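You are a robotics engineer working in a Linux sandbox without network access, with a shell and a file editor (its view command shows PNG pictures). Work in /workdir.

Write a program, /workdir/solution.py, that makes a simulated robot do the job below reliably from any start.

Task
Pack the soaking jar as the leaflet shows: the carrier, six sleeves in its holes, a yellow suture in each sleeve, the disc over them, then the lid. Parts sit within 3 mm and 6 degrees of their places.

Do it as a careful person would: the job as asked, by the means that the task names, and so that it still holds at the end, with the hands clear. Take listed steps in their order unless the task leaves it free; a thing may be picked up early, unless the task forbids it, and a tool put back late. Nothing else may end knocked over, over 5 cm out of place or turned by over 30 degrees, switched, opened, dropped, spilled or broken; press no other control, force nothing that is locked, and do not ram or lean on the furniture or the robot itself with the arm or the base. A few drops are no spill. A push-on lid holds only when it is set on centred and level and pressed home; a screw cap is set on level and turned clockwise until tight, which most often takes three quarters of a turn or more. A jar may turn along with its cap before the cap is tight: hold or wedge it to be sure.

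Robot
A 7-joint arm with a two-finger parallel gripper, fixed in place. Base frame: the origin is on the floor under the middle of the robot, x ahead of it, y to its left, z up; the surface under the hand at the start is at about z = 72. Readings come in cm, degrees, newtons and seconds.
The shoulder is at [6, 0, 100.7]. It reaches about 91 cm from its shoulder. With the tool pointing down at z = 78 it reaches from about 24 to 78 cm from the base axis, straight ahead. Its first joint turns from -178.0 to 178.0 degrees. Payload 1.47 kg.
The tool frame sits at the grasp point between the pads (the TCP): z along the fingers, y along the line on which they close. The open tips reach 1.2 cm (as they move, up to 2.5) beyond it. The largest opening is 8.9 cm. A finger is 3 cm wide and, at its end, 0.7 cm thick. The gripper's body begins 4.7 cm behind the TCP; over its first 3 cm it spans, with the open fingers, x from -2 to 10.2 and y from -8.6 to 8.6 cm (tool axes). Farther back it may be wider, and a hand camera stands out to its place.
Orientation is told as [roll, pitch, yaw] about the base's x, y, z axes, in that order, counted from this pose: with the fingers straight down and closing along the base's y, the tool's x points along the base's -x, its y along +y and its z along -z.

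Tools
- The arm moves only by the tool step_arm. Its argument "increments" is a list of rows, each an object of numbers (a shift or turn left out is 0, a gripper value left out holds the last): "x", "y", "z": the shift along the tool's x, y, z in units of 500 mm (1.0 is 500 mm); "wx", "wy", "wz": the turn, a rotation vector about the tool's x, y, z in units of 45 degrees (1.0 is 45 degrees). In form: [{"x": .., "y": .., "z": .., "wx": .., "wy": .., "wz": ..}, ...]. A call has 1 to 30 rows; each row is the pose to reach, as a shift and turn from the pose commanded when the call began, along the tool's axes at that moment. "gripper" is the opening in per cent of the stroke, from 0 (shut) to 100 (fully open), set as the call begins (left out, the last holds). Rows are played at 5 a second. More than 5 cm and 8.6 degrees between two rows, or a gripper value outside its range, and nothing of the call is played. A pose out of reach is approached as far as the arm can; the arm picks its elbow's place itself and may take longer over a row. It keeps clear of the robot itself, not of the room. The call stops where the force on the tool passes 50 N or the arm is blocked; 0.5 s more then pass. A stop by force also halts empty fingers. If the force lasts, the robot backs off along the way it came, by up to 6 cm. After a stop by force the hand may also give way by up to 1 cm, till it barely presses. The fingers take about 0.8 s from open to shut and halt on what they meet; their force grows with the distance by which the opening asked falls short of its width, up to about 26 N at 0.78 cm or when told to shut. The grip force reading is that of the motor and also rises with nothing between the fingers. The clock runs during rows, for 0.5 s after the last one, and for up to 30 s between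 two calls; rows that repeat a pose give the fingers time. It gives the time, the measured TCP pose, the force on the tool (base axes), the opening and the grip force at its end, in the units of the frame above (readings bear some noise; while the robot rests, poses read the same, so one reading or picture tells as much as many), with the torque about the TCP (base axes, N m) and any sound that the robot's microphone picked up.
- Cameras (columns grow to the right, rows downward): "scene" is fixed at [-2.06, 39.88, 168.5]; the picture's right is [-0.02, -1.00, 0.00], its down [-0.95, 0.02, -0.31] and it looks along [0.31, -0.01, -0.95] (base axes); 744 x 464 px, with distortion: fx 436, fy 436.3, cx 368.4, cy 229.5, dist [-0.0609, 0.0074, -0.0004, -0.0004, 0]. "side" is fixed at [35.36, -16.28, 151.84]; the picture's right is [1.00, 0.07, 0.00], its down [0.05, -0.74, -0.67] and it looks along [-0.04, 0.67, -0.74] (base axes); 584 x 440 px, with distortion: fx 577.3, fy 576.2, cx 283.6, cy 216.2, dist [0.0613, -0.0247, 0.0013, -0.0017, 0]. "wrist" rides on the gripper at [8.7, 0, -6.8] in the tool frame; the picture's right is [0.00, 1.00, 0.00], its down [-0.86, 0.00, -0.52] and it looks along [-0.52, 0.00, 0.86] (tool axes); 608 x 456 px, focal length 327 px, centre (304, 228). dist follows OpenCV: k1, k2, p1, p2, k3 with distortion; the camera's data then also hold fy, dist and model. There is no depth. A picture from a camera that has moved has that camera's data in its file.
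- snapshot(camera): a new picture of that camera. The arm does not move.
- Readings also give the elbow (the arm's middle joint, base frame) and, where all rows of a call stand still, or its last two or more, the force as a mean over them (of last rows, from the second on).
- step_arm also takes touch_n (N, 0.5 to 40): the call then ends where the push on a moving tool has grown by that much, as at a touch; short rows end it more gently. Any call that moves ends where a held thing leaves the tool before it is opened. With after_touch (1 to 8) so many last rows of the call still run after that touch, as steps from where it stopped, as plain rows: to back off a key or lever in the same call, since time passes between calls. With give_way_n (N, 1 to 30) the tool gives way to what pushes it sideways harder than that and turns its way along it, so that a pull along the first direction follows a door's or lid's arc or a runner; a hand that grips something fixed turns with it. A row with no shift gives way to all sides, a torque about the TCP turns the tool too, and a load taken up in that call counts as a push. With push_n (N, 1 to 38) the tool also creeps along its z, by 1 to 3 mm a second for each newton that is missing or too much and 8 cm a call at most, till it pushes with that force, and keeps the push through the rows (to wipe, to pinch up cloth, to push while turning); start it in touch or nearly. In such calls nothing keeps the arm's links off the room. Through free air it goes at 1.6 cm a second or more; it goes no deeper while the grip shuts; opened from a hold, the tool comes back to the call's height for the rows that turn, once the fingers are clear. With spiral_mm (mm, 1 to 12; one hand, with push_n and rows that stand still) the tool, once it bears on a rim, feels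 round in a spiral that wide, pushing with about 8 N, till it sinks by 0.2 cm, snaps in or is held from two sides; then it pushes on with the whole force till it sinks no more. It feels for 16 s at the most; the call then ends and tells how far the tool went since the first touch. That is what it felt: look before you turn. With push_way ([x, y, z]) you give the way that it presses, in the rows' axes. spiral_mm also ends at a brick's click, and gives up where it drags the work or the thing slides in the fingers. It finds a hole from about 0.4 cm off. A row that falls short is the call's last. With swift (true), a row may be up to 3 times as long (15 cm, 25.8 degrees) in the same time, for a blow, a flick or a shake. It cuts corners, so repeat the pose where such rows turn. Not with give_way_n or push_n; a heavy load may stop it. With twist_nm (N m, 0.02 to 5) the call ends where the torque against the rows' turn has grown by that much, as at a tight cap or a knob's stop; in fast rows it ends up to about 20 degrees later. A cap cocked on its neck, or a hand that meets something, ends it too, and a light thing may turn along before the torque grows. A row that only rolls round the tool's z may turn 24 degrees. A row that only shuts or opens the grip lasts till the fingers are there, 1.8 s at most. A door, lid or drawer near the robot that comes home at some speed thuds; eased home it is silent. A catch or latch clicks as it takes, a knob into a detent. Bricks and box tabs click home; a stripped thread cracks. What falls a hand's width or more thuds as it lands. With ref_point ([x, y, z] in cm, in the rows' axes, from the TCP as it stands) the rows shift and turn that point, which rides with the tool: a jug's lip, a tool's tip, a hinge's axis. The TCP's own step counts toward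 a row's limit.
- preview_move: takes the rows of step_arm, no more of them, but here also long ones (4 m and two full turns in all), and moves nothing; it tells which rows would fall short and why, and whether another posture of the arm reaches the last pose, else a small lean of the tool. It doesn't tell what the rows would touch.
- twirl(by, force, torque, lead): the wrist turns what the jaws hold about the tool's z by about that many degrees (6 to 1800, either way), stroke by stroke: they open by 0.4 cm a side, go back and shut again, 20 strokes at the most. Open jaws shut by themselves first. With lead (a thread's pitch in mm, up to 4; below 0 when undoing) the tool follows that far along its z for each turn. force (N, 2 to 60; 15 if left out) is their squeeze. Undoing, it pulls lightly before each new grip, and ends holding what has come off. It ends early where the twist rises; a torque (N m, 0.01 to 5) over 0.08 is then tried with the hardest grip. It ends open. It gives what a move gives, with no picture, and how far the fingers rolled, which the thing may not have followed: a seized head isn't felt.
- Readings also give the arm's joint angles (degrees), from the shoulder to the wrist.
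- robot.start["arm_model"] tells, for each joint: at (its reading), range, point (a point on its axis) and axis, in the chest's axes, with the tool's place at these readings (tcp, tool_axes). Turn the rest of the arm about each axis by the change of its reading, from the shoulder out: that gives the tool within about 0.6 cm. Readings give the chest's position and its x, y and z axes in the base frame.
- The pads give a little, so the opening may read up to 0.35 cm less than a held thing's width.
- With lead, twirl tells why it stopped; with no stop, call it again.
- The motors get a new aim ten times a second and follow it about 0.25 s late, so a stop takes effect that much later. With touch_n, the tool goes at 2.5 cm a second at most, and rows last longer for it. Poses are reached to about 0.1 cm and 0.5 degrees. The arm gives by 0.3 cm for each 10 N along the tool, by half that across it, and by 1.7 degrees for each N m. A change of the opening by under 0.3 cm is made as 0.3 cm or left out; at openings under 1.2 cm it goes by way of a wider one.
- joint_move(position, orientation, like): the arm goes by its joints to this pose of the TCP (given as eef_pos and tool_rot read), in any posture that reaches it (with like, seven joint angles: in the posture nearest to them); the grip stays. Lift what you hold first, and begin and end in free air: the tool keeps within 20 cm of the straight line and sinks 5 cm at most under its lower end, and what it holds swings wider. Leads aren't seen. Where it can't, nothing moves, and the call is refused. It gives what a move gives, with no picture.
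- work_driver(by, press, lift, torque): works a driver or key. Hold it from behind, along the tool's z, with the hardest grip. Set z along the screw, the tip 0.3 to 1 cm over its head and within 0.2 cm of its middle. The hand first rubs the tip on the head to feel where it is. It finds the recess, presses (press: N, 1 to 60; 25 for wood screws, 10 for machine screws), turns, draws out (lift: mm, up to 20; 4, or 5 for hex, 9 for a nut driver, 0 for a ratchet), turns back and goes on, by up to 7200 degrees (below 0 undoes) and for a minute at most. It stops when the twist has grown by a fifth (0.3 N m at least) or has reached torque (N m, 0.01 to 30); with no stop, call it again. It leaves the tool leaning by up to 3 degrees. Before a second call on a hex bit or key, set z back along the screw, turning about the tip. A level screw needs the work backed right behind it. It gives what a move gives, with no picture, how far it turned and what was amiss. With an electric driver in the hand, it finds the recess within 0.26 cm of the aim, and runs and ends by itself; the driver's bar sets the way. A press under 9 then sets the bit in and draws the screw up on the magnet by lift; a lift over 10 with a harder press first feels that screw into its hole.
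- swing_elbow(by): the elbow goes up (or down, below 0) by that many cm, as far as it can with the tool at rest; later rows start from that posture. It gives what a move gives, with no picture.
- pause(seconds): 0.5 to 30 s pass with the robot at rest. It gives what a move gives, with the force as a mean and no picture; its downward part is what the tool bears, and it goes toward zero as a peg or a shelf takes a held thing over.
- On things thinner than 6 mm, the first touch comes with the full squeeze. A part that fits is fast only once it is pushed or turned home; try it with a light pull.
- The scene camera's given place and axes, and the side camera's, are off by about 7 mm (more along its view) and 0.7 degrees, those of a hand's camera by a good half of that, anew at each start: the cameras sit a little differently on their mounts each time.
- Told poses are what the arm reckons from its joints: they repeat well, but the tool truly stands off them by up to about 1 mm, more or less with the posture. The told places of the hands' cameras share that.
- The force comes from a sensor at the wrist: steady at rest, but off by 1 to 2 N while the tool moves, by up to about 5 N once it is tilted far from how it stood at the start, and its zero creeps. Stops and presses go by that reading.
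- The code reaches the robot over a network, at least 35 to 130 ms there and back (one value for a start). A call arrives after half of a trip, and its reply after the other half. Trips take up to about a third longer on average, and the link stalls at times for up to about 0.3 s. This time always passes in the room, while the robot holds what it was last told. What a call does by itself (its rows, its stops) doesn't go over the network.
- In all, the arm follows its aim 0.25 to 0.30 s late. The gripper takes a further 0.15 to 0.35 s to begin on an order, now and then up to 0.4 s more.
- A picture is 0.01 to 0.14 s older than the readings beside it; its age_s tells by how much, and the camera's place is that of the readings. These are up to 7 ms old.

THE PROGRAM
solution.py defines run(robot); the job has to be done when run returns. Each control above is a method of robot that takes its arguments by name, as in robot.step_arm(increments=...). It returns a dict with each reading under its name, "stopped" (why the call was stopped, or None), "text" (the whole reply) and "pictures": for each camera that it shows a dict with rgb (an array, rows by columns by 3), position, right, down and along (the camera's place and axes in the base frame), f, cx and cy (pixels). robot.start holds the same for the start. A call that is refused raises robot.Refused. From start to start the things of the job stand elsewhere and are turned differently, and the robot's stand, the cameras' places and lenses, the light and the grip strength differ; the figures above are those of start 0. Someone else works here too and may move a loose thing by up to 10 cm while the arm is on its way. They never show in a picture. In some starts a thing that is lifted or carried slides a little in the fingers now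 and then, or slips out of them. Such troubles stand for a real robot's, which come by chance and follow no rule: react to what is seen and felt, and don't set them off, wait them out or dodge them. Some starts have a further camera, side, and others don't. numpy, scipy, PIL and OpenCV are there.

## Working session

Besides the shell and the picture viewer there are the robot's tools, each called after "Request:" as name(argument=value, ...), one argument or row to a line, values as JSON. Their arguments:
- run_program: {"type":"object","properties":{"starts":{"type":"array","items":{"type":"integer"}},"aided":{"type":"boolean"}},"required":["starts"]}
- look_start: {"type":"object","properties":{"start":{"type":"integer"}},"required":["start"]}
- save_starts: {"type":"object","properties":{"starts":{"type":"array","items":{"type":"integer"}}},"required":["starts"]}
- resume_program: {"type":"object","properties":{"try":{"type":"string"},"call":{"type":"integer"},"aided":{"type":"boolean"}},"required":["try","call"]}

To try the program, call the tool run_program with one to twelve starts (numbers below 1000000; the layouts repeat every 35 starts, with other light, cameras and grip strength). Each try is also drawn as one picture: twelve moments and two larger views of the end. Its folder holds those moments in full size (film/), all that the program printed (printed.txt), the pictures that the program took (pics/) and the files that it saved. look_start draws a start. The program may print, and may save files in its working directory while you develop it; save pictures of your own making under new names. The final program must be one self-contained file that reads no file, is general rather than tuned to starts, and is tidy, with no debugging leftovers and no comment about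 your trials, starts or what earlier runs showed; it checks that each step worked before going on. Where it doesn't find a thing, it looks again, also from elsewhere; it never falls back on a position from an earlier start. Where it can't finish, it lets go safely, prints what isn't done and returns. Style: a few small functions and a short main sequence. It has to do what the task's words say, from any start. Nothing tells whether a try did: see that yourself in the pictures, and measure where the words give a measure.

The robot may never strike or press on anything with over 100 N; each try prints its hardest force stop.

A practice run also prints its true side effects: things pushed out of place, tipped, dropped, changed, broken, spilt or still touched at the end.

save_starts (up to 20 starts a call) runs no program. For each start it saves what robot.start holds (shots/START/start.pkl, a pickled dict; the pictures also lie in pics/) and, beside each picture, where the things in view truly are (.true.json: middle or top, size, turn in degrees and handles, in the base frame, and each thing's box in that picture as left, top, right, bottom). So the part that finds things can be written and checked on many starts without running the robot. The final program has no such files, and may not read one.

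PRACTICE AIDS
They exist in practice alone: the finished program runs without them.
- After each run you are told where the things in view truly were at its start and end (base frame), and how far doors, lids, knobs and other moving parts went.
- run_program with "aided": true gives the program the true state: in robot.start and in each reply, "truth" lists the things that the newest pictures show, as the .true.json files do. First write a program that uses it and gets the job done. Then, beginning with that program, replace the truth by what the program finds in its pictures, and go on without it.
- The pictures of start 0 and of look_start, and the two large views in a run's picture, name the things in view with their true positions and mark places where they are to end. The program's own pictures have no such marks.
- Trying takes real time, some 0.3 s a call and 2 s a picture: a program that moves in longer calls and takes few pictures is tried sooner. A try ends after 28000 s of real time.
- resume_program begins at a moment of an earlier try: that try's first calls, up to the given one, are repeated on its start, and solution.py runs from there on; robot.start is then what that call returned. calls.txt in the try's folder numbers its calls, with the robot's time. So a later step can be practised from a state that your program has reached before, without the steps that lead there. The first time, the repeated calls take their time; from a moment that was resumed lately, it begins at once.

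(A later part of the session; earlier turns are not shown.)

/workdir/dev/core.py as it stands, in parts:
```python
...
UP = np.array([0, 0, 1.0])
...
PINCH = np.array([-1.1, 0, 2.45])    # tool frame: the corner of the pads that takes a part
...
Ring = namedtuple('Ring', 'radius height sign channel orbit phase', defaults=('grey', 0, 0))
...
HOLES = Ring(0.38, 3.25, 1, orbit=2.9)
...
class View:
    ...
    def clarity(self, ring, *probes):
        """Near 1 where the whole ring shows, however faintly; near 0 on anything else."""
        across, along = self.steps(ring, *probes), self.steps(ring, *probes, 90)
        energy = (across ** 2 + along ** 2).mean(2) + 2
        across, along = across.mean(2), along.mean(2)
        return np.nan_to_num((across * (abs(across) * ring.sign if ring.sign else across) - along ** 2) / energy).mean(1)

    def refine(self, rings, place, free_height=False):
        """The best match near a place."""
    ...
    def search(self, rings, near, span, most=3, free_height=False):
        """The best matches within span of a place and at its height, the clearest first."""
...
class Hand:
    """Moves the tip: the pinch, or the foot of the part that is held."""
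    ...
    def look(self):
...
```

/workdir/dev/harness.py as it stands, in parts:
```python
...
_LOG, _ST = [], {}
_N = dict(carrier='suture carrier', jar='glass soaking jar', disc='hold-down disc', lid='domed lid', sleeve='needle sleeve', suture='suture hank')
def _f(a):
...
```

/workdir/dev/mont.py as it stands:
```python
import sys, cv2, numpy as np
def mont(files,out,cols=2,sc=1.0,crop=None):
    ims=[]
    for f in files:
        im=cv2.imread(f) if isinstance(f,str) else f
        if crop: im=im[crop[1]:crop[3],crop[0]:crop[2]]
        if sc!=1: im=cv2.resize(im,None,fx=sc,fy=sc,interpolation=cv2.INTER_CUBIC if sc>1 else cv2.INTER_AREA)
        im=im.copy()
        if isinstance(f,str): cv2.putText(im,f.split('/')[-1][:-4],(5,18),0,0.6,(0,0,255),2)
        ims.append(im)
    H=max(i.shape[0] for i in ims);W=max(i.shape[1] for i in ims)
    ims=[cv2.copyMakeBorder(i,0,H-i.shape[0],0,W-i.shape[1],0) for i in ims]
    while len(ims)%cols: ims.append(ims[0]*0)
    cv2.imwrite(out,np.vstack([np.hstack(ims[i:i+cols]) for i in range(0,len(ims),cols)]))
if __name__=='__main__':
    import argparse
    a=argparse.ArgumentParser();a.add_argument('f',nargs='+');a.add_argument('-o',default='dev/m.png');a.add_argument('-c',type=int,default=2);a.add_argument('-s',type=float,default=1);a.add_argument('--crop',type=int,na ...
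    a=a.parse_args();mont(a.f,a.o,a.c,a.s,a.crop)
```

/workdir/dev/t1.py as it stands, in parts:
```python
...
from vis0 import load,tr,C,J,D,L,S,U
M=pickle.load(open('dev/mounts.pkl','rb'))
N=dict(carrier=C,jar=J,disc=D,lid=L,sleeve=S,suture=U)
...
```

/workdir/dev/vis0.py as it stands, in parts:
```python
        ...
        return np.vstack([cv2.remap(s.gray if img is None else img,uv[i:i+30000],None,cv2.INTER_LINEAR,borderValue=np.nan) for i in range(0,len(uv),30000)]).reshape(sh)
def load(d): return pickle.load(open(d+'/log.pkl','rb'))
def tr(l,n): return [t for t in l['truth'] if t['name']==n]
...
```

View /workdir/dev/m.png

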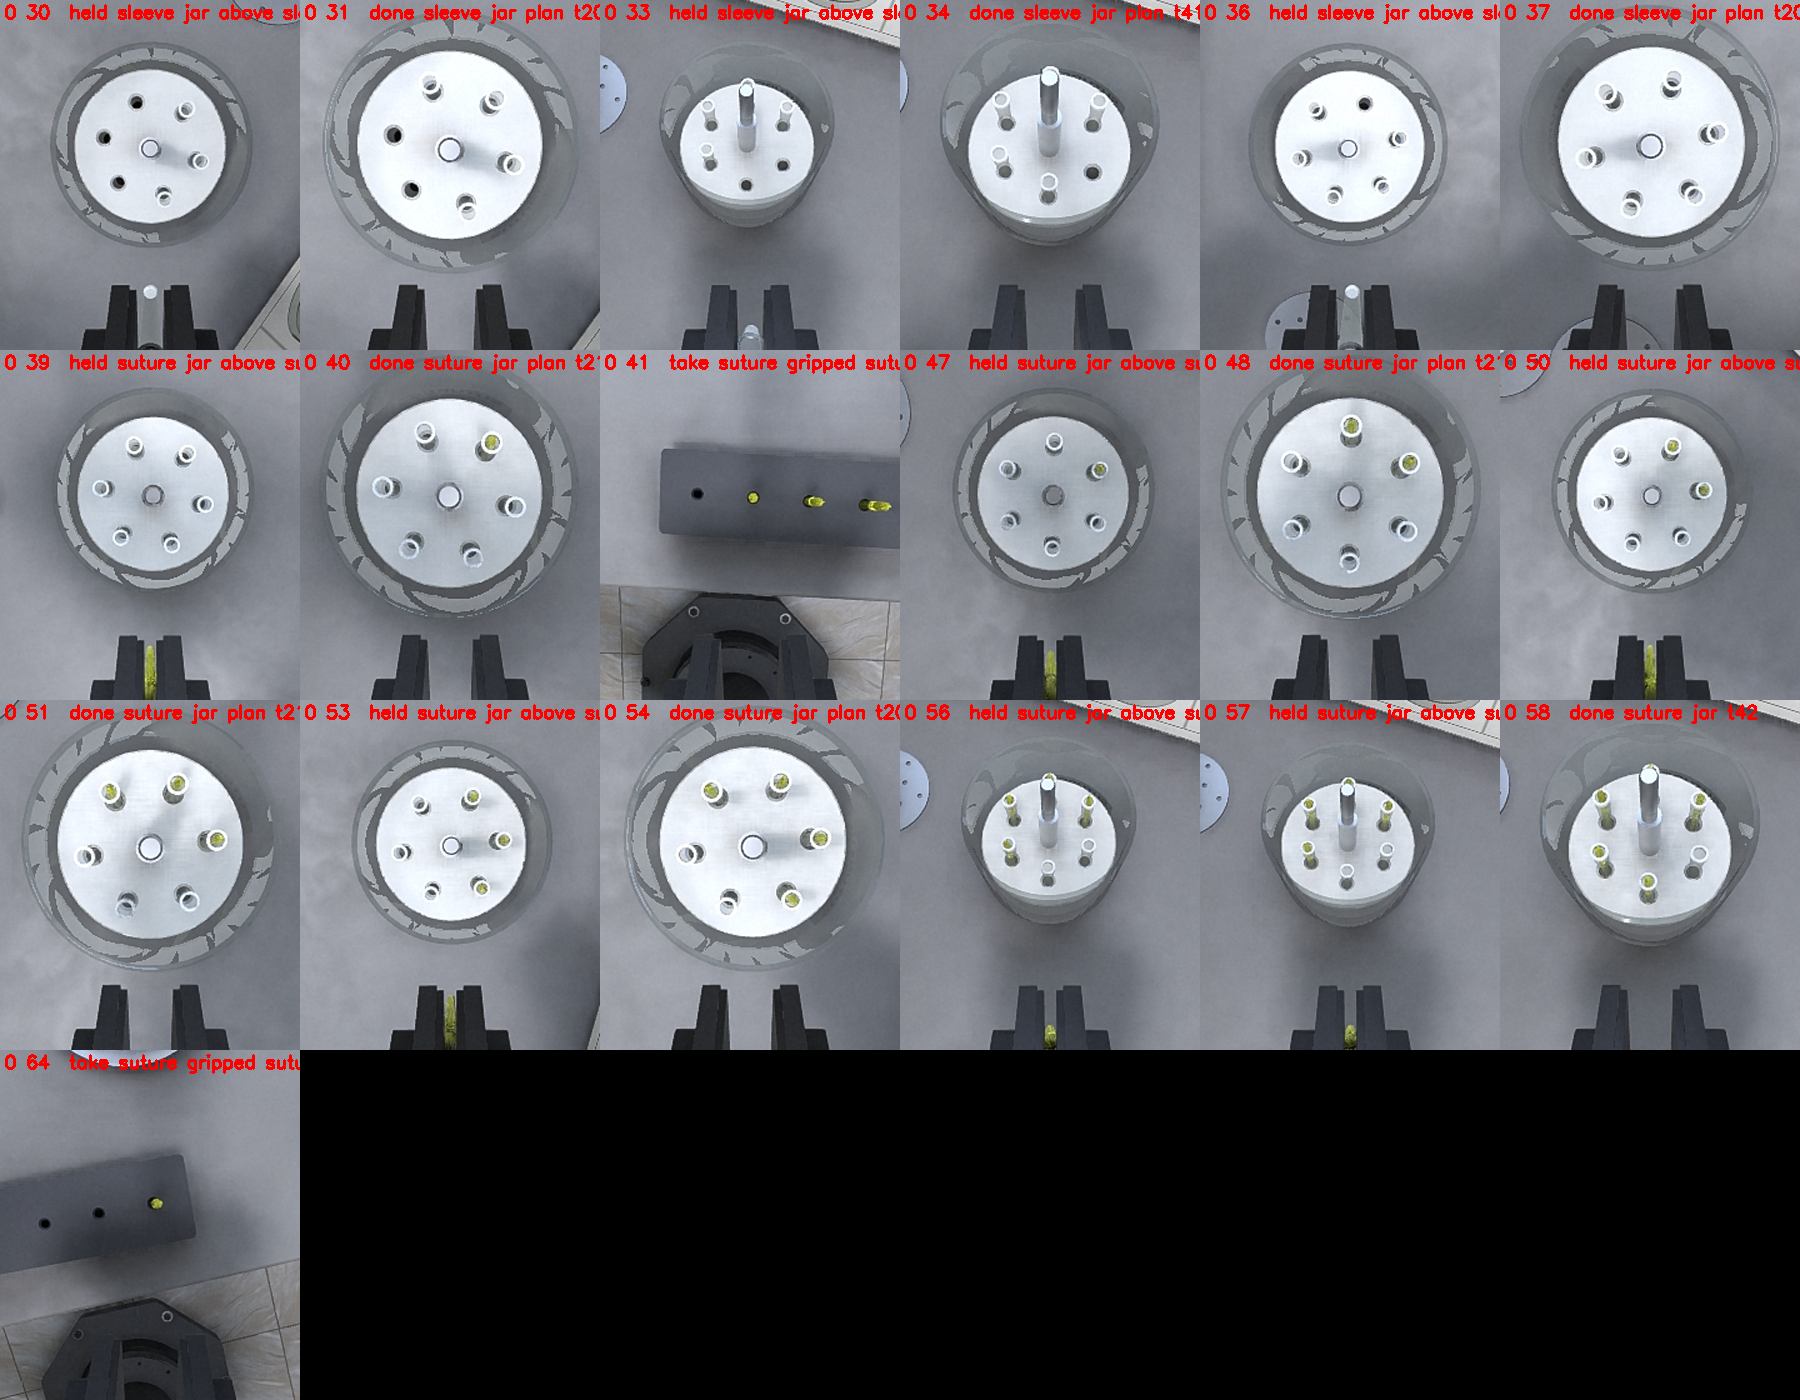

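```bash
cd /workdir && cat > dev/ev.py <<'E'
import sys,pickle,glob,re; sys.path.insert(0,'dev')
from core import *
np.set_printoptions(precision=2,suppress=True,linewidth=200)
N=dict(carrier='suture carrier',jar='glass soaking jar',disc='hold-down disc',lid='domed lid',sleeve='needle sleeve',suture='suture hank')
HALF=dict(carrier=5.5,jar=4,disc=.8,lid=3.5,sleeve=2.9,suture=3.1)
M=pickle.load(open('dev/mounts.pkl','rb'))
class FakeRobot:
    def __init__(s,l): s.l=l
    def snapshot(s,camera): return dict(pictures=dict(wrist=s.l['pic']))
def view(l):
    h=Hand.__new__(Hand); h.robot=FakeRobot(l); h.mount=l['mount']; h.opening=l['w']; h.tcp=l['p']; h.axes=l['R']; h.tip=PINCH; return h.look()
def logs(pat,tag=''):
    for d in sorted(glob.glob('runs/'+pat)):
        if d=='runs/008_start15' or not glob.glob(d+'/log.pkl'): continue
        L=pickle.load(open(d+'/log.pkl','rb'))
        for i,l in enumerate(L):
            l['id']='%s#%d'%(d[5:].replace('start',''),i); l['all']=L; l['i']=i
            if d in M: l['mount']=M[d]
            if re.search(tag,l['tag']): yield l
def tr(l,n): return [t for t in l['truth'] or [] if t['name']==N[n]]
def foot(t,n): return np.array(t['centre'])-HALF[n]*UP
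E
cat > /tmp/e1.py <<'E'
import sys; sys.path.insert(0,'dev')
from ev import *
OUT=Ring(4.67,3.4,-1); TOP=Ring(.34,11,0); SH=Ring(.59,7.4,1); RO=Ring(.46,6.3,-1,orbit=2.9); RI=Ring(.3,6.3,1,orbit=2.9); CH=Ring(.5,3.35,1,orbit=2.9)
V={'base':(OUT,HOLES),'rims':(OUT,HOLES,RO,RI),'rims+top':(OUT,TOP,HOLES,RO,RI),'ch':(OUT,TOP,CH,RO,RI),'ch2':(OUT,CH,HOLES,RI),'ch3':(OUT,CH,RO,RI)}
res={k:[] for k in V}
for l in list(logs('009*','jar'))[1:]+list(logs('008*','(sleeve|suture) over'))[::3]:
    t=tr(l,'carrier')[0]; v=view(l); p=foot(t,'carrier'); o=l['id']+' t%2d'%l['t']
    for k,r in V.items():
        s=v.refine(r,p+[.1,-.1,0]); e=np.r_[(s.place-p)[:2],(s.yaw-t['yaw']+30)%60-30]; res[k].append(np.r_[e,l['id'][:3]=='009'])
        if k in('rims+top',): o+=' %s %s'%(e,np.array([v.clarity(x,s.place[None],s.yaw,.05,8)[0] for x in r+(CH,SH)]))
    if l['id'][:3]=='009': print(o)
for k in V:
    r=np.array(res[k]); 
    for m in (1,0): print(k,m,np.sqrt((r[r[:,3]==m]**2).mean(0))[:3],abs(r[r[:,3]==m]).max(0)[:3])
E
python3 /tmp/e1.py
```

```text
009_0#14 t21 [-0.08 -0.06  0.57] [ 0.98  0.95  0.96 -0.14 -0.12  0.92  0.81]
009_0#16 t20 [-0.02 -0.07 -0.18] [ 0.99  0.79  0.95 -0.23 -0.13  0.93  0.47]
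009_0#17 t20 [-0.06 -0.06 -0.01] [ 0.99  0.81  0.89 -0.02  0.04  0.86  0.26]
009_0#22 t21 [-0.08 -0.06 -0.13] [ 0.98  0.92  0.86 -0.08  0.06  0.89  0.97]
009_0#23 t20 [-0.08 -0.08 -0.1 ] [0.98 0.94 0.81 0.17 0.21 0.77 0.9 ]
009_0#26 t21 [-0.02 -0.08  0.16] [0.97 0.77 0.77 0.09 0.24 0.79 0.25]
009_0#27 t20 [-0.1  -0.03 -0.03] [0.99 0.84 0.75 0.2  0.33 0.75 0.45]
009_0#30 t21 [-0.09 -0.03 -0.64] [ 0.98  0.78  0.68  0.1   0.33  0.78 -0.02]
009_0#31 t20 [-0.04 -0.07  0.55] [0.99 0.95 0.68 0.26 0.46 0.77 0.29]
009_0#33 t41 [-0.04 -0.04  0.15] [ 0.93  0.67  0.81  0.35  0.45  0.72 -0.57]
009_0#34 t41 [-0.05 -0.02 -0.11] [ 0.89  0.58  0.82  0.57  0.6   0.68 -0.68]
009_0#36 t21 [-0.04 -0.08  0.25] [0.99 0.8  0.6  0.21 0.67 0.74 0.07]
009_0#37 t20 [-0.04 -0.07  0.25] [0.99 0.84 0.58 0.56 0.8  0.68 0.24]
009_0#39 t21 [-0.06 -0.04  0.14] [0.98 0.93 0.33 0.72 0.87 0.55 0.92]
009_0#40 t21 [-0.05 -0.08  0.2 ] [0.98 0.97 0.34 0.72 0.83 0.54 0.17]
009_0#47 t20 [-0.07 -0.02  0.28] [0.99 0.7  0.23 0.67 0.87 0.54 0.95]
009_0#48 t21 [-0.08 -0.04  0.54] [0.98 0.95 0.23 0.76 0.85 0.5  0.87]
009_0#50 t21 [-0.07 -0.06  0.03] [0.98 0.97 0.28 0.55 0.88 0.58 0.73]
009_0#51 t21 [-0.08 -0.03  0.25] [ 0.99  0.95  0.24  0.59  0.84  0.61 -0.3 ]
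009_0#53 t21 [-0.   -0.02  0.15] [ 0.98  0.92  0.29  0.48  0.9   0.64 -0.12]
009_0#54 t20 [-0.04 -0.05 -0.37] [0.99 0.96 0.23 0.4  0.79 0.63 0.1 ]
009_0#56 t42 [ 0.08  0.28 17.31] [ 0.2   0.09 -0.02 -0.1   0.08 -0.04 -0.19]
009_0#57 t41 [-0.01 -0.11  0.19] [ 0.93  0.54  0.73  0.62  0.85  0.76 -0.71]
009_0#58 t42 [-0.04 -0.1  -0.03] [ 0.89  0.55  0.69  0.71  0.75  0.66 -0.63]
base 1 [0.07 0.21 1.43] [0.11 0.98 3.9 ]
base 0 [0.07 0.07 3.25] [ 0.13  0.16 12.45]
rims 1 [0.07 0.11 3.24] [ 0.18  0.46 15.83]
rims 0 [0.06 0.08 3.52] [ 0.12  0.2  12.11]
rims+top 1 [0.06 0.08 3.54] [ 0.1   0.28 17.31]
rims+top 0 [0.05 0.08 3.44] [ 0.11  0.2  11.06]
ch 1 [0.07 0.09 2.57] [ 0.15  0.31 12.45]
ch 0 [0.06 0.09 2.79] [ 0.11  0.2  10.81]
ch2 1 [0.06 0.07 3.29] [ 0.09  0.21 16.04]
ch2 0 [0.07 0.08 2.91] [ 0.18  0.2  12.58]
ch3 1 [0.05 0.07 3.28] [ 0.09  0.18 15.87]
ch3 0 [0.06 0.08 3.27] [ 0.12  0.17 11.2 ]
```

```bash
cd /workdir && ls && ls dev runs && cat dev/core.py
```

```text
dev
pics
runs
shots
solution.py
start0
dev:
aided.py
aided2.py
base0.py
build.sh
cal0.py
cal1.py
core.py
ev.py
harness.py
m.png
m2.png
meas.py
meas2.py
mont.py
mounts.pkl
obs.pkl
plan0.py
scene_a.png
seelog.py
sheet.py
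side_a.png
summ.py
t1.py
tomo.py
tops.py
vis0.py
vis1.py
wrist_a.png
x0.npy
x2.npy

runs:
003_start0
004_start0
005_start0
006_start0
007_start0
008_start15
008_start17
008_start20
008_start3
008_start8
008_start9
009_start0
"""Packs the soaking jar: carrier, six sleeves, six sutures, disc, lid.

Everything is found with the wrist camera, by matching the circular edges of the parts.
Lengths are in cm and angles in degrees. The place of a part is the middle of its foot.
The hand's attitude is a heading (where its camera side points) and a lean (toward that side).
"""
from collections import namedtuple

import cv2
import numpy as np
from scipy.optimize import least_squares, minimize
from scipy.spatial.transform import Rotation as Rot

TABLE = 72.0
UP = np.array([0, 0, 1.0])
SHOULDER = np.array([6, 0, 100.7])
STROKE = 8.88
PINCH = np.array([-1.1, 0, 2.45])    # tool frame: the corner of the pads that takes a part
CAMERA = np.array([8.7, 0, -6.8])    # tool frame

# A circular edge, or six of them on an orbit. Sign: +1 darker inside, -1 brighter inside, 0 either.
Ring = namedtuple('Ring', 'radius height sign channel orbit phase', defaults=('grey', 0, 0))
# rings: how it looks, clear: the least match that counts, held: how it looks in the hand,
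# body: (radius, height) circles of its outline, rest: its foot above the table before packing,
# grip: the height on it where it is taken, width: its thickness there.
Part = namedtuple('Part', 'name rings clear held body rest grip width')

HOLES = Ring(0.38, 3.25, 1, orbit=2.9)
JAR = Part('jar', (Ring(5.25, 0.05, 0), Ring(5.28, 7.95, 0), Ring(5.0, 0.6, 0), Ring(5.0, 7.95, 0)), 0.35,
           (), ((5.3, 4), (5.3, 6), (5.3, 8), (5.0, 8)), 0, 0, 0)
CARRIER = Part('carrier', (Ring(4.67, 3.4, -1), HOLES), 0.45, (Ring(4.67, 3.4, -1), HOLES),
               ((4.7, 0), (4.7, 3.4)) + tuple((0.4, z) for z in np.arange(7, 11.1, 0.5)), 0, 8.6, 0.8)
SLEEVE = Part('sleeve', (Ring(0.46, 5.8, -1), Ring(0.3, 5.8, 1), Ring(0.42, 2.2, 1, 'blue')), 0.35,
              (Ring(0.28, 0.1, -1),), ((0.45, 4.2), (0.45, 5), (0.45, 5.8)), 0.6, 4.9, 0.85)
SUTURE = Part('suture', tuple(Ring(0.22, z, -1, 'yellow') for z in (4.2, 2.8, 5.6)), 0.25,
              (Ring(0.15, 0.2, -1, 'yellow'),), ((0.4, 4.6), (0.4, 5.4), (0.4, 6.2)), 0.6, 4.9, 0.45)
DISC = Part('disc', (Ring(0.42, 1.6, 1), Ring(1.08, 1.55, 0), Ring(3.8, 0.2, 0),
                     Ring(0.19, 0.2, 0, orbit=3.1, phase=30), Ring(0.19, 0.2, 0, orbit=1.9)), 0.4,
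            (Ring(3.8, 0.2, 0), Ring(0.19, 0.2, 0, orbit=3.1, phase=30)), ((3.8, 0.2), (1.1, 1.6)), 0, 0.7, 2.2)
LID = Part('lid', (Ring(1.21, 6.8, 1), Ring(5.5, 1.0, 0), Ring(4.6, 1.85, 0)), 0.55,
           (Ring(5.5, 1.0, 0), Ring(4.6, 1.85, 0)), ((5.5, 1), (4, 3.5), (1.2, 5.5), (1.2, 7)), 0, 5.6, 2.4)
PARTS = (CARRIER, LID, DISC, JAR, SLEEVE, SUTURE)
JAR_FLOOR = 0.6

Sighting = namedtuple('Sighting', 'clarity place yaw')


class Trouble(Exception):
    """A step that could not be done."""


# ---------------------------------------------------------------- geometry

def unit(angle):
    angle = np.radians(angle)
    return np.stack([np.cos(angle), np.sin(angle), 0 * angle], -1)


def apart(a, b):
    """Horizontal distance."""
    return np.linalg.norm((a - b)[..., :2], axis=-1)


def level(point, z):
    return np.array([point[0], point[1], z])


def bearing(point):
    return np.degrees(np.arctan2(point[1] - SHOULDER[1], point[0] - SHOULDER[0]))


def unwind(heading, point):
    """The same heading, within half a turn of the arm's direction at that point."""
    return bearing(point) + (heading - bearing(point) + 180) % 360 - 180


def attitude(heading, lean):
    """The tool's axes as columns."""
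    cos, sin = np.cos(np.radians(lean)), np.sin(np.radians(lean))
    x, z = cos * unit(heading) + sin * UP, sin * unit(heading) - cos * UP
    return np.c_[x, np.cross(z, x), z]


def outline(part, place):
    return np.vstack([place + height * UP + radius * unit(np.arange(0, 360, 45 if radius < 1 else 6))
                      for radius, height in part.body])


def spare_reach(pinch, axes):
    x, y, z = (SHOULDER - pinch) @ axes + PINCH
    return 64.9 - np.hypot(np.hypot(x, y) - 7.6, z + 24.7)


def clearance(pinch, axes, opening, obstacles):
    """The least distance from the fingers, palm, camera and wrist to the obstacle points."""
    x, y, z = ((obstacles - pinch) @ axes + PINCH).T
    thickness = 0.7 + 0.45 * np.clip(2.5 - z, 0, 9)
    boxes = np.array([[abs(x) - 1.5, (abs(y) - opening / 2 - thickness) * 0.9, z - 2.5],
                      [abs(x) - 2.7, abs(y) - 6, z + 4.7],
                      [abs(x - 6) - 4.5, abs(y) - 1.7, z + 4.7],
                      [abs(x) - 6, abs(y) - 5, z + 7.5]])
    return (np.linalg.norm(np.maximum(boxes, 0), axis=1) + np.minimum(boxes.max(1), 0)).min()


def viewpoint(target, axes, height, angle):
    """Where the pinch goes, at that height, to see the target at that angle from the tool's z."""
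    ray = axes @ [-np.sin(np.radians(angle)), 0, np.cos(np.radians(angle))]
    point = target - axes @ (CAMERA - PINCH)
    return point + ray * (height - point[2]) / ray[2]


# ---------------------------------------------------------------- vision

class View:
    """A picture of the wrist camera in which rings can be matched."""

    def __init__(self, picture, mount):
        self.told = np.array(picture['position']), np.c_[picture['right'], picture['down'], picture['along']]
        self.focal, self.middle = picture['f'], np.array([picture['cx'], picture['cy']])
        self.remount(mount)
        rgb = cv2.GaussianBlur(picture['rgb'].astype(np.float32), (0, 0), 0.7)
        red, green, blue = cv2.split(rgb * np.float32(110 / np.median(rgb[:len(rgb) // 2], axis=(0, 1))))
        self.channels = dict(grey=(red + green + blue) / 3, blue=np.maximum(blue - (red + green) / 2 - 15, 0),
                             yellow=np.maximum(np.minimum(red, green) - blue - 12, 0))

    def remount(self, mount):
        """Corrects the camera's told pose by a shift and a turn along its own axes."""
        origin, axes = self.told
        self.origin = origin + axes @ mount[:3]
        self.axes = axes @ Rot.from_rotvec(mount[3:], degrees=True).as_matrix()

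    def project(self, points):
        local = (points - self.origin) @ self.axes
        return local[..., :2] / local[..., 2:] * self.focal + self.middle

    def hide(self, points):
        """Leaves out of all matches what lies behind these points' hull."""
        for channel in self.channels.values():
            cv2.fillConvexPoly(channel, cv2.convexHull(self.project(points).astype(np.int32)), np.nan)

    def sample(self, channel, places, offsets):
        """The picture's value at each place plus each offset."""
        a = np.float32((places - self.origin) @ self.axes).T[:, :, None]
        b = np.float32(offsets @ self.axes).T[:, None]
        scale = np.float32(self.focal) / (a[2] + b[2])
        u, v = ((a[i] + b[i]) * scale + np.float32(self.middle[i]) for i in (0, 1))
        return cv2.remap(self.channels[channel], u, v, cv2.INTER_LINEAR, borderValue=np.nan)

    def steps(self, ring, places, yaw, gap, count, skew=0):
        """Brightness steps across a ring (along it, with a skew of 90), in twelve arcs of count probes."""
        turn = (np.arange(12 * count) + 0.5) * 30 / count
        angle = turn * 6 if ring.orbit else turn
        edge = ring.orbit * unit(yaw + ring.phase + turn // 60 * 60) + ring.radius * unit(angle) + ring.height * UP
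        outer, inner = (self.sample(ring.channel, places, edge + side * unit(angle + skew)) for side in (gap, -gap))
        return (outer - inner).reshape(-1, 12, count)

    def strength(self, ring, *probes):
        """Peaks sharply where the ring lies on an edge."""
        arcs = self.steps(ring, *probes).mean(2)
        return np.nan_to_num(np.arcsinh((arcs * ring.sign if ring.sign else abs(arcs)) / 2)).mean(1)

    def clarity(self, ring, *probes):
        """Near 1 where the whole ring shows, however faintly; near 0 on anything else."""
        across, along = self.steps(ring, *probes), self.steps(ring, *probes, 90)
        energy = (across ** 2 + along ** 2).mean(2) + 2
        across, along = across.mean(2), along.mean(2)
        return np.nan_to_num((across * (abs(across) * ring.sign if ring.sign else across) - along ** 2) / energy).mean(1)

    def refine(self, rings, place, free_height=False):
        """The best match near a place."""
        ray = (place - self.origin) / (place - self.origin)[2]
        shifted = lambda pose: place + [pose[0], pose[1], 0] + (3 * pose[3] * ray if free_height else 0)
        cost = lambda pose, gap: -sum(self.strength(ring, shifted(pose)[None], 20 * pose[2], gap, 8)[0] for ring in rings)
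        pose = min((np.array([0, 0, yaw / 20, 0]) for yaw in range(0, 60, 3)), key=lambda pose: cost(pose, 0.15))
        for gap in (0.15, 0.8 * np.linalg.norm(place - self.origin) / self.focal):
            simplex = pose + gap * np.eye(5, 4, -1)
            pose = minimize(cost, pose, gap, 'Nelder-Mead', options=dict(initial_simplex=simplex, xatol=0.005, fatol=0.01)).x
        shown = [self.clarity(ring, shifted(pose)[None], 20 * pose[2], gap, 8)[0] for ring in rings]
        return Sighting((np.mean(shown) + min(shown)) / 2, shifted(pose), 20 * pose[2])

    def search(self, rings, near, span, most=3, free_height=False):
        """The best matches within span of a place and at its height, the clearest first."""
        steps = np.arange(-span, span + 0.01, min(0.2, span / 10))
        places = near + np.stack(np.broadcast_arrays(steps[:, None], steps, 0), -1).reshape(-1, 3)
        rough = np.zeros(len(places))
        for ring in (ring for ring in rings if not ring.orbit):
            batches = np.array_split(places, 1 + len(places) // 1000)
            rough += np.concatenate([self.clarity(ring, batch, 0, 0.16, 3) for batch in batches])
            best = np.argsort(-rough)[:max(1000, len(places) // 8)]
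            places, rough = places[best], rough[best]
        found = []
        while len(places) and len(found) < most:
            found.append(self.refine(rings, places[0], free_height))
            places = places[apart(places, places[0]) > 1.5]
        return sorted(found, key=lambda sighting: -sighting.clarity)


def hole_place(carrier, hole):
    return carrier.place + HOLES.orbit * unit(carrier.yaw + 60 * hole)


def fit_mount(mount, shots):
    """The camera's error on its mount, from (view, sighting) pairs of the carrier at rest."""
    last = shots[-1][1]
    marks = []
    for view, seen in shots:
        for hole in range(6):
            place = hole_place(seen, hole + round((last.yaw - seen.yaw) / 60))
            found = view.refine([HOLES._replace(orbit=0)], place)
            if found.clarity > 0.7:
                marks.append((view, hole, view.project(found.place + HOLES.height * UP)))

    def misses(guess):
        for view, _ in shots:
            view.remount(guess[:6])
        carrier = Sighting(1, level(guess[6:], TABLE + HOLES.height), guess[8])
        return np.r_[np.ravel([view.project(hole_place(carrier, hole)) - pixel for view, hole, pixel in marks]), guess[:6] / 2]

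    fit = least_squares(misses, np.r_[mount, last.place[:2], last.yaw], loss='soft_l1', f_scale=0.5)
    return fit.x[:6], np.median(abs(fit.fun)) if len(marks) > 20 else np.inf


# ---------------------------------------------------------------- the arm

class Hand:
    """Moves the tip: the pinch, or the foot of the part that is held."""

    def __init__(self, robot):
        self.robot, self.tip, self.mount = robot, PINCH, np.zeros(6)
        self.read(robot.start)

    def read(self, reply):
        self.tcp, self.opening = np.array(reply['eef_pos'], float), reply['grip_width']
        self.axes = Rot.from_euler('xyz', reply['tool_rot'], degrees=True).as_matrix() @ np.diag([-1, 1, -1])
        self.heading = unwind(np.degrees(np.arctan2(self.axes[1, 0], self.axes[0, 0])), self.tcp)
        self.lean = np.degrees(np.arcsin(self.axes[2, 0]))
        return reply.get('stopped')

    @property
    def at(self):
        return self.tcp + self.axes @ self.tip

    def row(self, point, heading, lean):
        axes = attitude(heading, lean)
        shift = (point - axes @ self.tip - self.tcp) @ self.axes / 50
        turn = Rot.from_matrix(self.axes.T @ axes).as_rotvec(degrees=True) / 45
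        return dict(zip(('x', 'y', 'z', 'wx', 'wy', 'wz'), map(float, np.r_[shift, turn])))

    def move(self, point, heading, lean, step=3.5, **options):
        """Goes there in a straight line; returns why it was stopped, if it was."""
        start, end = np.r_[self.at, self.heading, self.lean], np.r_[point, unwind(heading, point), lean]
        count = 1 + int(max(np.linalg.norm(point - self.at) / step, np.linalg.norm((end - start)[3:]) / 7))
        if count > 24:
            half = (start + end) / 2
            return self.move(half[:3], *half[3:], step, **options) or self.move(point, heading, lean, step, **options)
        rows = [self.row(pose[:3], *pose[3:]) for pose in np.linspace(start, end, count + 1)[1:]]
        return self.read(self.robot.step_arm(increments=rows + rows[-1:] * 2, **options))

    def settle(self, point, heading, lean, **options):
        """Like move, but corrects what is left."""
        for _ in range(3):
            stopped = self.move(point, heading, lean, **options)
            if stopped or apart(self.at, point) < 0.05:
                return stopped

    def rise(self, height):
        return height > self.at[2] + 0.3 and self.move(level(self.at, height), self.heading, self.lean, step=2)

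    def grip(self, opening):
        self.read(self.robot.step_arm(increments=[dict(x=0.0)], gripper=100 * opening / STROKE))

    def look(self):
        view = View(self.robot.snapshot(camera='wrist')['pictures']['wrist'], self.mount)
        end = 2.6 - 1.3 * (self.opening / STROKE) ** 2
        for side in (1, -1):
            finger = np.array([[x, side * (self.opening / 2 + y), z] for x in (-1.6, 1.6)
                               for y, z in ((0, end), (0.9, end), (0, -3), (2.5, -3))])
            view.hide(self.tcp + finger @ self.axes.T)
        return view


# ---------------------------------------------------------------- the job

class Bench:
    """What is known of the things on the table, and the steps of the job."""

    def __init__(self, robot):
        self.hand = Hand(robot)
        scene = robot.start['pictures']['scene']
        origin, along = np.array(scene['position']), np.array(scene['along'])
        self.middle = bearing(origin + along * (TABLE - origin[2]) / along[2])
        self.loose = {part: [] for part in PARTS}    # sightings of what stands on the table
        self.carrier = None                          # its sighting, once it is in the jar

    def obstacles(self, but=None):
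        things = [(part, seen) for part in PARTS for seen in self.loose[part] if seen is not but]
        things += [(CARRIER, self.carrier)] if self.carrier else []
        return np.vstack([outline(part, seen.place) for part, seen in things] + [level(SHOULDER, TABLE)])

    def safe_height(self):
        return TABLE + (12.8 if self.carrier or self.loose[CARRIER] else 9.5)

    def note(self, part, sightings):
        """Adds those sightings that are clear and do not lie inside another thing."""
        for seen in sightings:
            others = [(other, known) for other in PARTS[:PARTS.index(part) + 1] for known in self.loose[other]]
            room = lambda other: part.body[0][0] + other.body[0][0] + (1.2 if other is part else -0.5)
            if seen.clarity > part.clear and all(apart(seen.place, known.place) > room(other) for other, known in others):
                self.loose[part].append(seen)

    def survey(self, parts):
        """Looks over the table from high up, further round while something is missing."""
        self.hand.rise(max(self.safe_height(), TABLE + 20))
        views = []
        for turns in ((-22, 0, 22), (11, -11), (-44, 44)):
            for turn in turns:
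                self.hand.move(level(SHOULDER + 56 * unit(self.middle + turn), TABLE + 28), self.middle + turn, 31, gripper=100)
                views.append(self.hand.look())
            for part in parts:
                pins = part in (SLEEVE, SUTURE)
                found = [seen for view in views[-len(turns):]
                         for seen in view.search(part.rings, level(view.origin, TABLE + part.rest), 32, 8 if pins else 3)]
                self.loose[part] = []
                self.note(part, sorted(found, key=lambda seen: -seen.clarity))
                del self.loose[part][6 if pins else 1:]
            parts = [part for part in parts if not self.loose[part]]
            if not parts:
                return
        raise Trouble('cannot find the ' + parts[0].name)

    def view(self, target, heading, lean, angle=20, **options):
        """A close picture of a place, from just above all that stands on the table."""
        hand, axes = self.hand, attitude(heading, lean)
        hand.rise(self.safe_height())
        hang = axes @ (hand.tip - PINCH)
        hand.move(viewpoint(target, axes, self.safe_height() - hang[2], angle) + hang, heading, lean, **options)
        return hand.look()

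    def calibrate(self):
        """Measures how the camera sits on the hand, from pictures of the carrier from all sides."""
        for _ in range(3):
            self.survey([CARRIER])
            seen, shots = self.loose[CARRIER][0], []
            for turn, lean, angle in ((-135, 6, 25), (-70, 18, 36), (0, 6, 12), (0, 36, 36), (70, 18, 12), (135, 6, 36)):
                heading = bearing(seen.place) + turn
                view = self.view(seen.place + 3 * UP, heading, lean, angle)
                seen = view.search(CARRIER.rings, seen.place, 12)[0]
                if seen.clarity < CARRIER.clear:
                    break
                shots.append((view, seen))
            else:
                mount, miss = fit_mount(self.hand.mount, shots)
                trace('mount', mount, miss)
                if miss < 0.6:
                    self.hand.mount = mount
                    return
        raise Trouble('cannot calibrate the camera')

    def aim(self, pinch, lean, openings, obstacles, top):
        """The heading with most room to work at a place, and a mark for it."""
        obstacles = np.vstack([obstacles[apart(obstacles, pinch) < 16], level(pinch, 0)])

        def mark(turn):
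            axes = attitude(bearing(pinch) + turn, lean)
            poses = pinch, level(pinch, top), viewpoint(level(pinch, TABLE + 4), axes, top, 15)
            reach = min(spare_reach(pose, axes) for pose in poses)
            return min(0.5, reach - 0.5, clearance(pinch, axes, max(openings), obstacles)) - abs(turn) / 1500

        best, turn = max((mark(turn), turn) for turn in range(-140, 141, 5))
        return best, bearing(pinch) + turn

    def plan(self, part, seen, goal):
        """The lean for a carry, and the heading to take the part with."""
        top = self.safe_height() + part.grip
        plans = []
        for lean in range(15, 43, 3):
            take, heading = self.aim(seen.place + part.grip * UP, lean, [part.width + 1.2], self.obstacles(seen), top)
            put, _ = self.aim(goal + part.grip * UP, lean, [part.width + 0.6], self.put_obstacles(part, seen), top)
            plans.append((min(take, put) - abs(lean - 21) / 120, heading, lean))
        trace('plan', np.array(max(plans)))
        return max(plans)[1:]

    def put_obstacles(self, part, seen=None):
        obstacles = self.obstacles(seen)
        return obstacles if part in (SLEEVE, SUTURE) else obstacles[apart(obstacles, self.loose[JAR][0].place) > 6]

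    def take(self, part, goal):
        """Finds a part, looks at it closely and lifts it. Returns the hand's lean, or None if that failed."""
        hand = self.hand
        if not self.loose[part]:
            self.survey([part])
        expected = min(self.loose[part], key=lambda seen: apart(seen.place, goal))
        heading, lean = self.plan(part, expected, goal)
        view = self.view(expected.place + part.grip * UP / 2, heading, lean, gripper=100 * (part.width + 1.2) / STROKE)
        pins = part in (SLEEVE, SUTURE)
        self.loose[part] = []
        self.note(part, view.search(part.rings, expected.place, 12, 8 if pins else 3))
        del self.loose[part][6 if pins else 1:]
        seen = min(self.loose[part], key=lambda seen: apart(seen.place, expected.place), default=None)
        trace('take', part.name, seen, len(self.loose[part]))
        if not seen or apart(seen.place, expected.place) > 1:
            return None
        pinch = seen.place + part.grip * UP
        hand.move(level(pinch, hand.at[2]), heading, lean)
        stopped = hand.move(pinch + 2 * UP, heading, lean, touch_n=6) or hand.settle(pinch, heading, lean, touch_n=6)
        if not stopped:
            hand.grip(0)
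        trace('gripped', part.name, stopped, hand.opening, hand.at - pinch)
        self.loose[part] = [other for other in self.loose[part] if other is not seen]
        if stopped or abs(hand.opening - part.width) > 0.25:
            hand.grip(part.width + 1.2)
            self.loose[part] = []
            return None
        hand.tip = (seen.place - hand.tcp) @ hand.axes * [1, 0, 1]
        hand.rise(self.safe_height())
        return lean

    def measure_held(self, part, view):
        """Finds where the foot of the held part is, as it may have slid in the fingers."""
        hand, pin = self.hand, part in (SLEEVE, SUTURE)
        seen = view.search(part.held, hand.at, 0.7, 1, free_height=not pin)[0]
        trace('held', part.name, seen, (seen.place - hand.at) @ attitude(hand.heading, 0), hand.opening)
        if seen.clarity > 0.2 and np.linalg.norm(seen.place - hand.at) < 1.2 and not (pin and hand.lean > 34):
            hand.tip = (seen.place - hand.tcp) @ hand.axes
        view.hide(np.vstack([outline(part, hand.at), hand.at]))

    def find_jar(self, view):
        """Finds the jar, or the carrier in it, near where it was. Tells whether it is still there."""
        old = self.carrier or self.loose[JAR][0]
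        part = CARRIER if self.carrier else JAR
        seen = view.search(part.rings, old.place, 1.5, 1)[0]
        trace('jar', seen, seen.place - old.place)
        if seen.clarity < 0.3:
            raise Trouble('jar lost')
        if self.carrier:
            self.carrier = seen._replace(yaw=old.yaw + (seen.yaw - old.yaw + 30) % 60 - 30)
        else:
            self.loose[JAR] = [seen]
        return True

    def goal(self, part, hole):
        """Where a part's foot is let go."""
        base = hole_place(self.carrier, hole) if part in (SLEEVE, SUTURE) else (self.carrier if part is DISC else self.loose[JAR][0]).place
        return level(base, TABLE + SEATS[part][1])

    def put(self, part, hole, lean):
        """Brings the held part to its seat and lets go. Tells whether it went in."""
        hand, pin = self.hand, part in (SLEEVE, SUTURE)
        mouth, depth = SEATS[part]
        for attempt in range(4):
            goal = self.goal(part, hole)
            _, heading = self.aim(goal + part.grip * UP, lean, [part.width + 0.6], self.put_obstacles(part), self.safe_height() + part.grip)
            view = self.view(level(self.loose[JAR][0].place, TABLE + 4), heading, lean, 20 if pin else 11)
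            if hand.opening < part.width - 0.3:
                trace('EVENT lost', part.name)
                return False
            self.measure_held(part, view)
            self.find_jar(view)
            goal = self.goal(part, hole)
            hand.move(level(goal, hand.at[2]), heading, lean)
            stopped = hand.settle(level(goal, TABLE + mouth + 0.9), heading, lean, touch_n=4)
            trace('above', part.name, stopped, hand.at - goal, goal)
            stopped = stopped or hand.move(goal - (0 if pin else 1) * UP, heading, lean, step=0.4, touch_n=3)
            trace('down', part.name, bool(stopped), hand.at - goal, hand.opening)
            if hand.opening < part.width - 0.3:
                trace('EVENT lost', part.name)
                return False
            if hand.at[2] < goal[2] + 0.45:
                if part is LID:
                    hand.move(goal - UP, heading, lean, step=0.3, touch_n=8)
                hand.grip(max(1.25, part.width + 0.6))
                return True
            trace('EVENT blocked', part.name)
        raise Trouble('the %s does not go in' % part.name)

    def pack(self, part, hole=0):
        hand = self.hand
        for _ in range(5):
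            lean = self.take(part, self.goal(part, hole))
            done = lean and self.put(part, hole, lean)
            hand.tip = PINCH
            if done:
                if part is CARRIER:
                    self.carrier = Sighting(1, self.goal(part, 0), 0)
                view = self.view(level(self.loose[JAR][0].place, TABLE + 4), hand.heading, hand.lean)
                trace('done', part.name, hole)
                if part not in (DISC, LID):
                    self.find_jar(view)
                return
            if lean:
                self.loose[part] = []
        raise Trouble('cannot bring the %s to its place' % part.name)


# Above the table: where a part's foot first meets its seat, and where it is let go.
SEATS = {CARRIER: (8, 0.6), SLEEVE: (4, 3.1), SUTURE: (6.9, 4.5), DISC: (11.6, 8), LID: (8, 7.2)}


def run(robot):
    bench = Bench(robot)
    try:
        bench.calibrate()
        bench.survey(PARTS)
        bench.pack(CARRIER)
        for part in (SLEEVE, SUTURE):
            for hole in range(6):
                bench.pack(part, hole)
        bench.pack(DISC)
        bench.pack(LID)
    except Trouble as trouble:
        print('Not done:', trouble)
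    bench.hand.rise(TABLE + 22)
```

```bash
cd /workdir && cat dev/harness.py dev/build.sh dev/ev.py dev/seelog.py
```

```text
# ---- DEV HARNESS (logs only)
import pickle as _pk, sys as _sys, time as _time, traceback as _tb
np.set_printoptions(precision=2, suppress=True, linewidth=200)
_LOG, _ST = [], {}
_N = dict(carrier='suture carrier', jar='glass soaking jar', disc='hold-down disc', lid='domed lid', sleeve='needle sleeve', suture='suture hank')
def _f(a):
    if isinstance(a, Sighting): return '<%.2f %s %.1f>' % (a.clarity, a.place, a.yaw)
    if isinstance(a, (float, np.floating)): return '%.2f' % a
    return str(a)[:150]
def trace(*a):
    line = '%6.1f #%d c%d ' % (_ST.get('t', 0), len(_LOG) - 1, _ST.get('n', 0)) + ' '.join(map(_f, a))
    if _LOG: _LOG[-1]['notes'].append(a); _LOG[-1]['tag'] += ' ' + ' '.join(x for x in a[:2] if isinstance(x, str))
    _ST['out'].write(line + '\n')
    if str(a[0]).startswith('EVENT'): print(line)
class _Robot:
    def __init__(s, r): s.r = r; s.start = r.start; s.Refused = r.Refused
    def __getattr__(s, n):
        def call(**k):
            rep = getattr(s.r, n)(**k); _ST['n'] = _ST.get('n', 0) + 1; _ST['t'] = rep.get('time', _ST.get('t', 0))
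            if n == 'snapshot':
                h = _ST['hand']
                _LOG.append(dict(tag='', notes=[], pic=dict(rep['pictures'][k['camera']]), truth=rep.get('truth'), p=h.tcp, R=h.axes, w=h.opening, h=h.heading, t=h.lean, tip=h.tip, mount=h.mount, time=_ST['t']))
            elif rep.get('stopped') and 'as much as was asked' not in rep['stopped']: trace('EVENT stop', rep['stopped'][:70], rep['eef_pos'], rep['ft_force'])
            if n != 'snapshot' and 'sound' in rep['text']: trace('EVENT', [l for l in rep['text'].split('\n') if 'sound' in l])
            return rep
        return call
_init, _run = Hand.__init__, run
def _hi(s, r): _ST['hand'] = s; _init(s, r)
Hand.__init__ = _hi
def run(robot):
    _LOG.clear(); _ST.clear(); _ST['out'] = open('out.txt', 'w', buffering=1); t0 = _time.time()
    try: _run(_Robot(robot))
    except Exception: print(_tb.format_exc()[-900:])
    finally:
        for l in _LOG: l['notes'] = [tuple(tuple(x) if isinstance(x, tuple) else x for x in a) for a in l['notes']]
        _pk.dump(_LOG, open('log.pkl', 'wb')); print('real %.0f s, %d pictures' % (_time.time() - t0, len(_LOG)))
cd /workdir && cat dev/core.py dev/harness.py > solution.py && python3 -c "import solution"
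import sys,pickle,glob,re; sys.path.insert(0,'dev')
from core import *
np.set_printoptions(precision=2,suppress=True,linewidth=200)
N=dict(carrier='suture carrier',jar='glass soaking jar',disc='hold-down disc',lid='domed lid',sleeve='needle sleeve',suture='suture hank')
HALF=dict(carrier=5.5,jar=4,disc=.8,lid=3.5,sleeve=2.9,suture=3.1)
M=pickle.load(open('dev/mounts.pkl','rb'))
class FakeRobot:
    def __init__(s,l): s.l=l
    def snapshot(s,camera): return dict(pictures=dict(wrist=s.l['pic']))
def view(l):
    h=Hand.__new__(Hand); h.robot=FakeRobot(l); h.mount=l['mount']; h.opening=l['w']; h.tcp=l['p']; h.axes=l['R']; h.tip=PINCH; return h.look()
def logs(pat,tag=''):
    for d in sorted(glob.glob('runs/'+pat)):
        if d=='runs/008_start15' or not glob.glob(d+'/log.pkl'): continue
        L=pickle.load(open(d+'/log.pkl','rb'))
        for i,l in enumerate(L):
            l['id']='%s#%d'%(d[5:].replace('start',''),i); l['all']=L; l['i']=i
            if d in M: l['mount']=M[d]
            if re.search(tag,l['tag']): yield l
def tr(l,n): return [t for t in l['truth'] or [] if t['name']==N[n]]
def foot(t,n): return np.array(t['centre'])-HALF[n]*UP
import sys,pickle,cv2,re,glob; sys.path.insert(0,'dev')
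from mont import mont
def load(run):
    return [(d.split('/')[-1],l) for d in sorted(glob.glob(f'runs/{run}')) for l in pickle.load(open(d+'/log.pkl','rb'))]
if __name__=='__main__':
    L=load(sys.argv[1]); sel=[(i,d,l) for i,(d,l) in enumerate(L) if re.search(sys.argv[2],l['tag'])]
    sel=sel[eval('slice(%s)'%sys.argv[3])] if len(sys.argv)>3 else sel
    crop=eval(sys.argv[4]) if len(sys.argv)>4 else None; sc=float(sys.argv[5]) if len(sys.argv)>5 else 1; cols=int(sys.argv[6]) if len(sys.argv)>6 else 3
    ims=[]
    for i,d,l in sel:
        im=l['pic']['rgb'][:,:,::-1]
        if crop: im=im[crop[1]:crop[3],crop[0]:crop[2]]
        im=cv2.resize(im,None,fx=sc,fy=sc,interpolation=cv2.INTER_CUBIC); cv2.putText(im,'%s %d %s t%d'%(d.split('start')[1],i,l['tag'],l['t']),(4,18),0,.6,(0,0,255),2); ims.append(im)
    mont(ims,'dev/m.png',cols)
```

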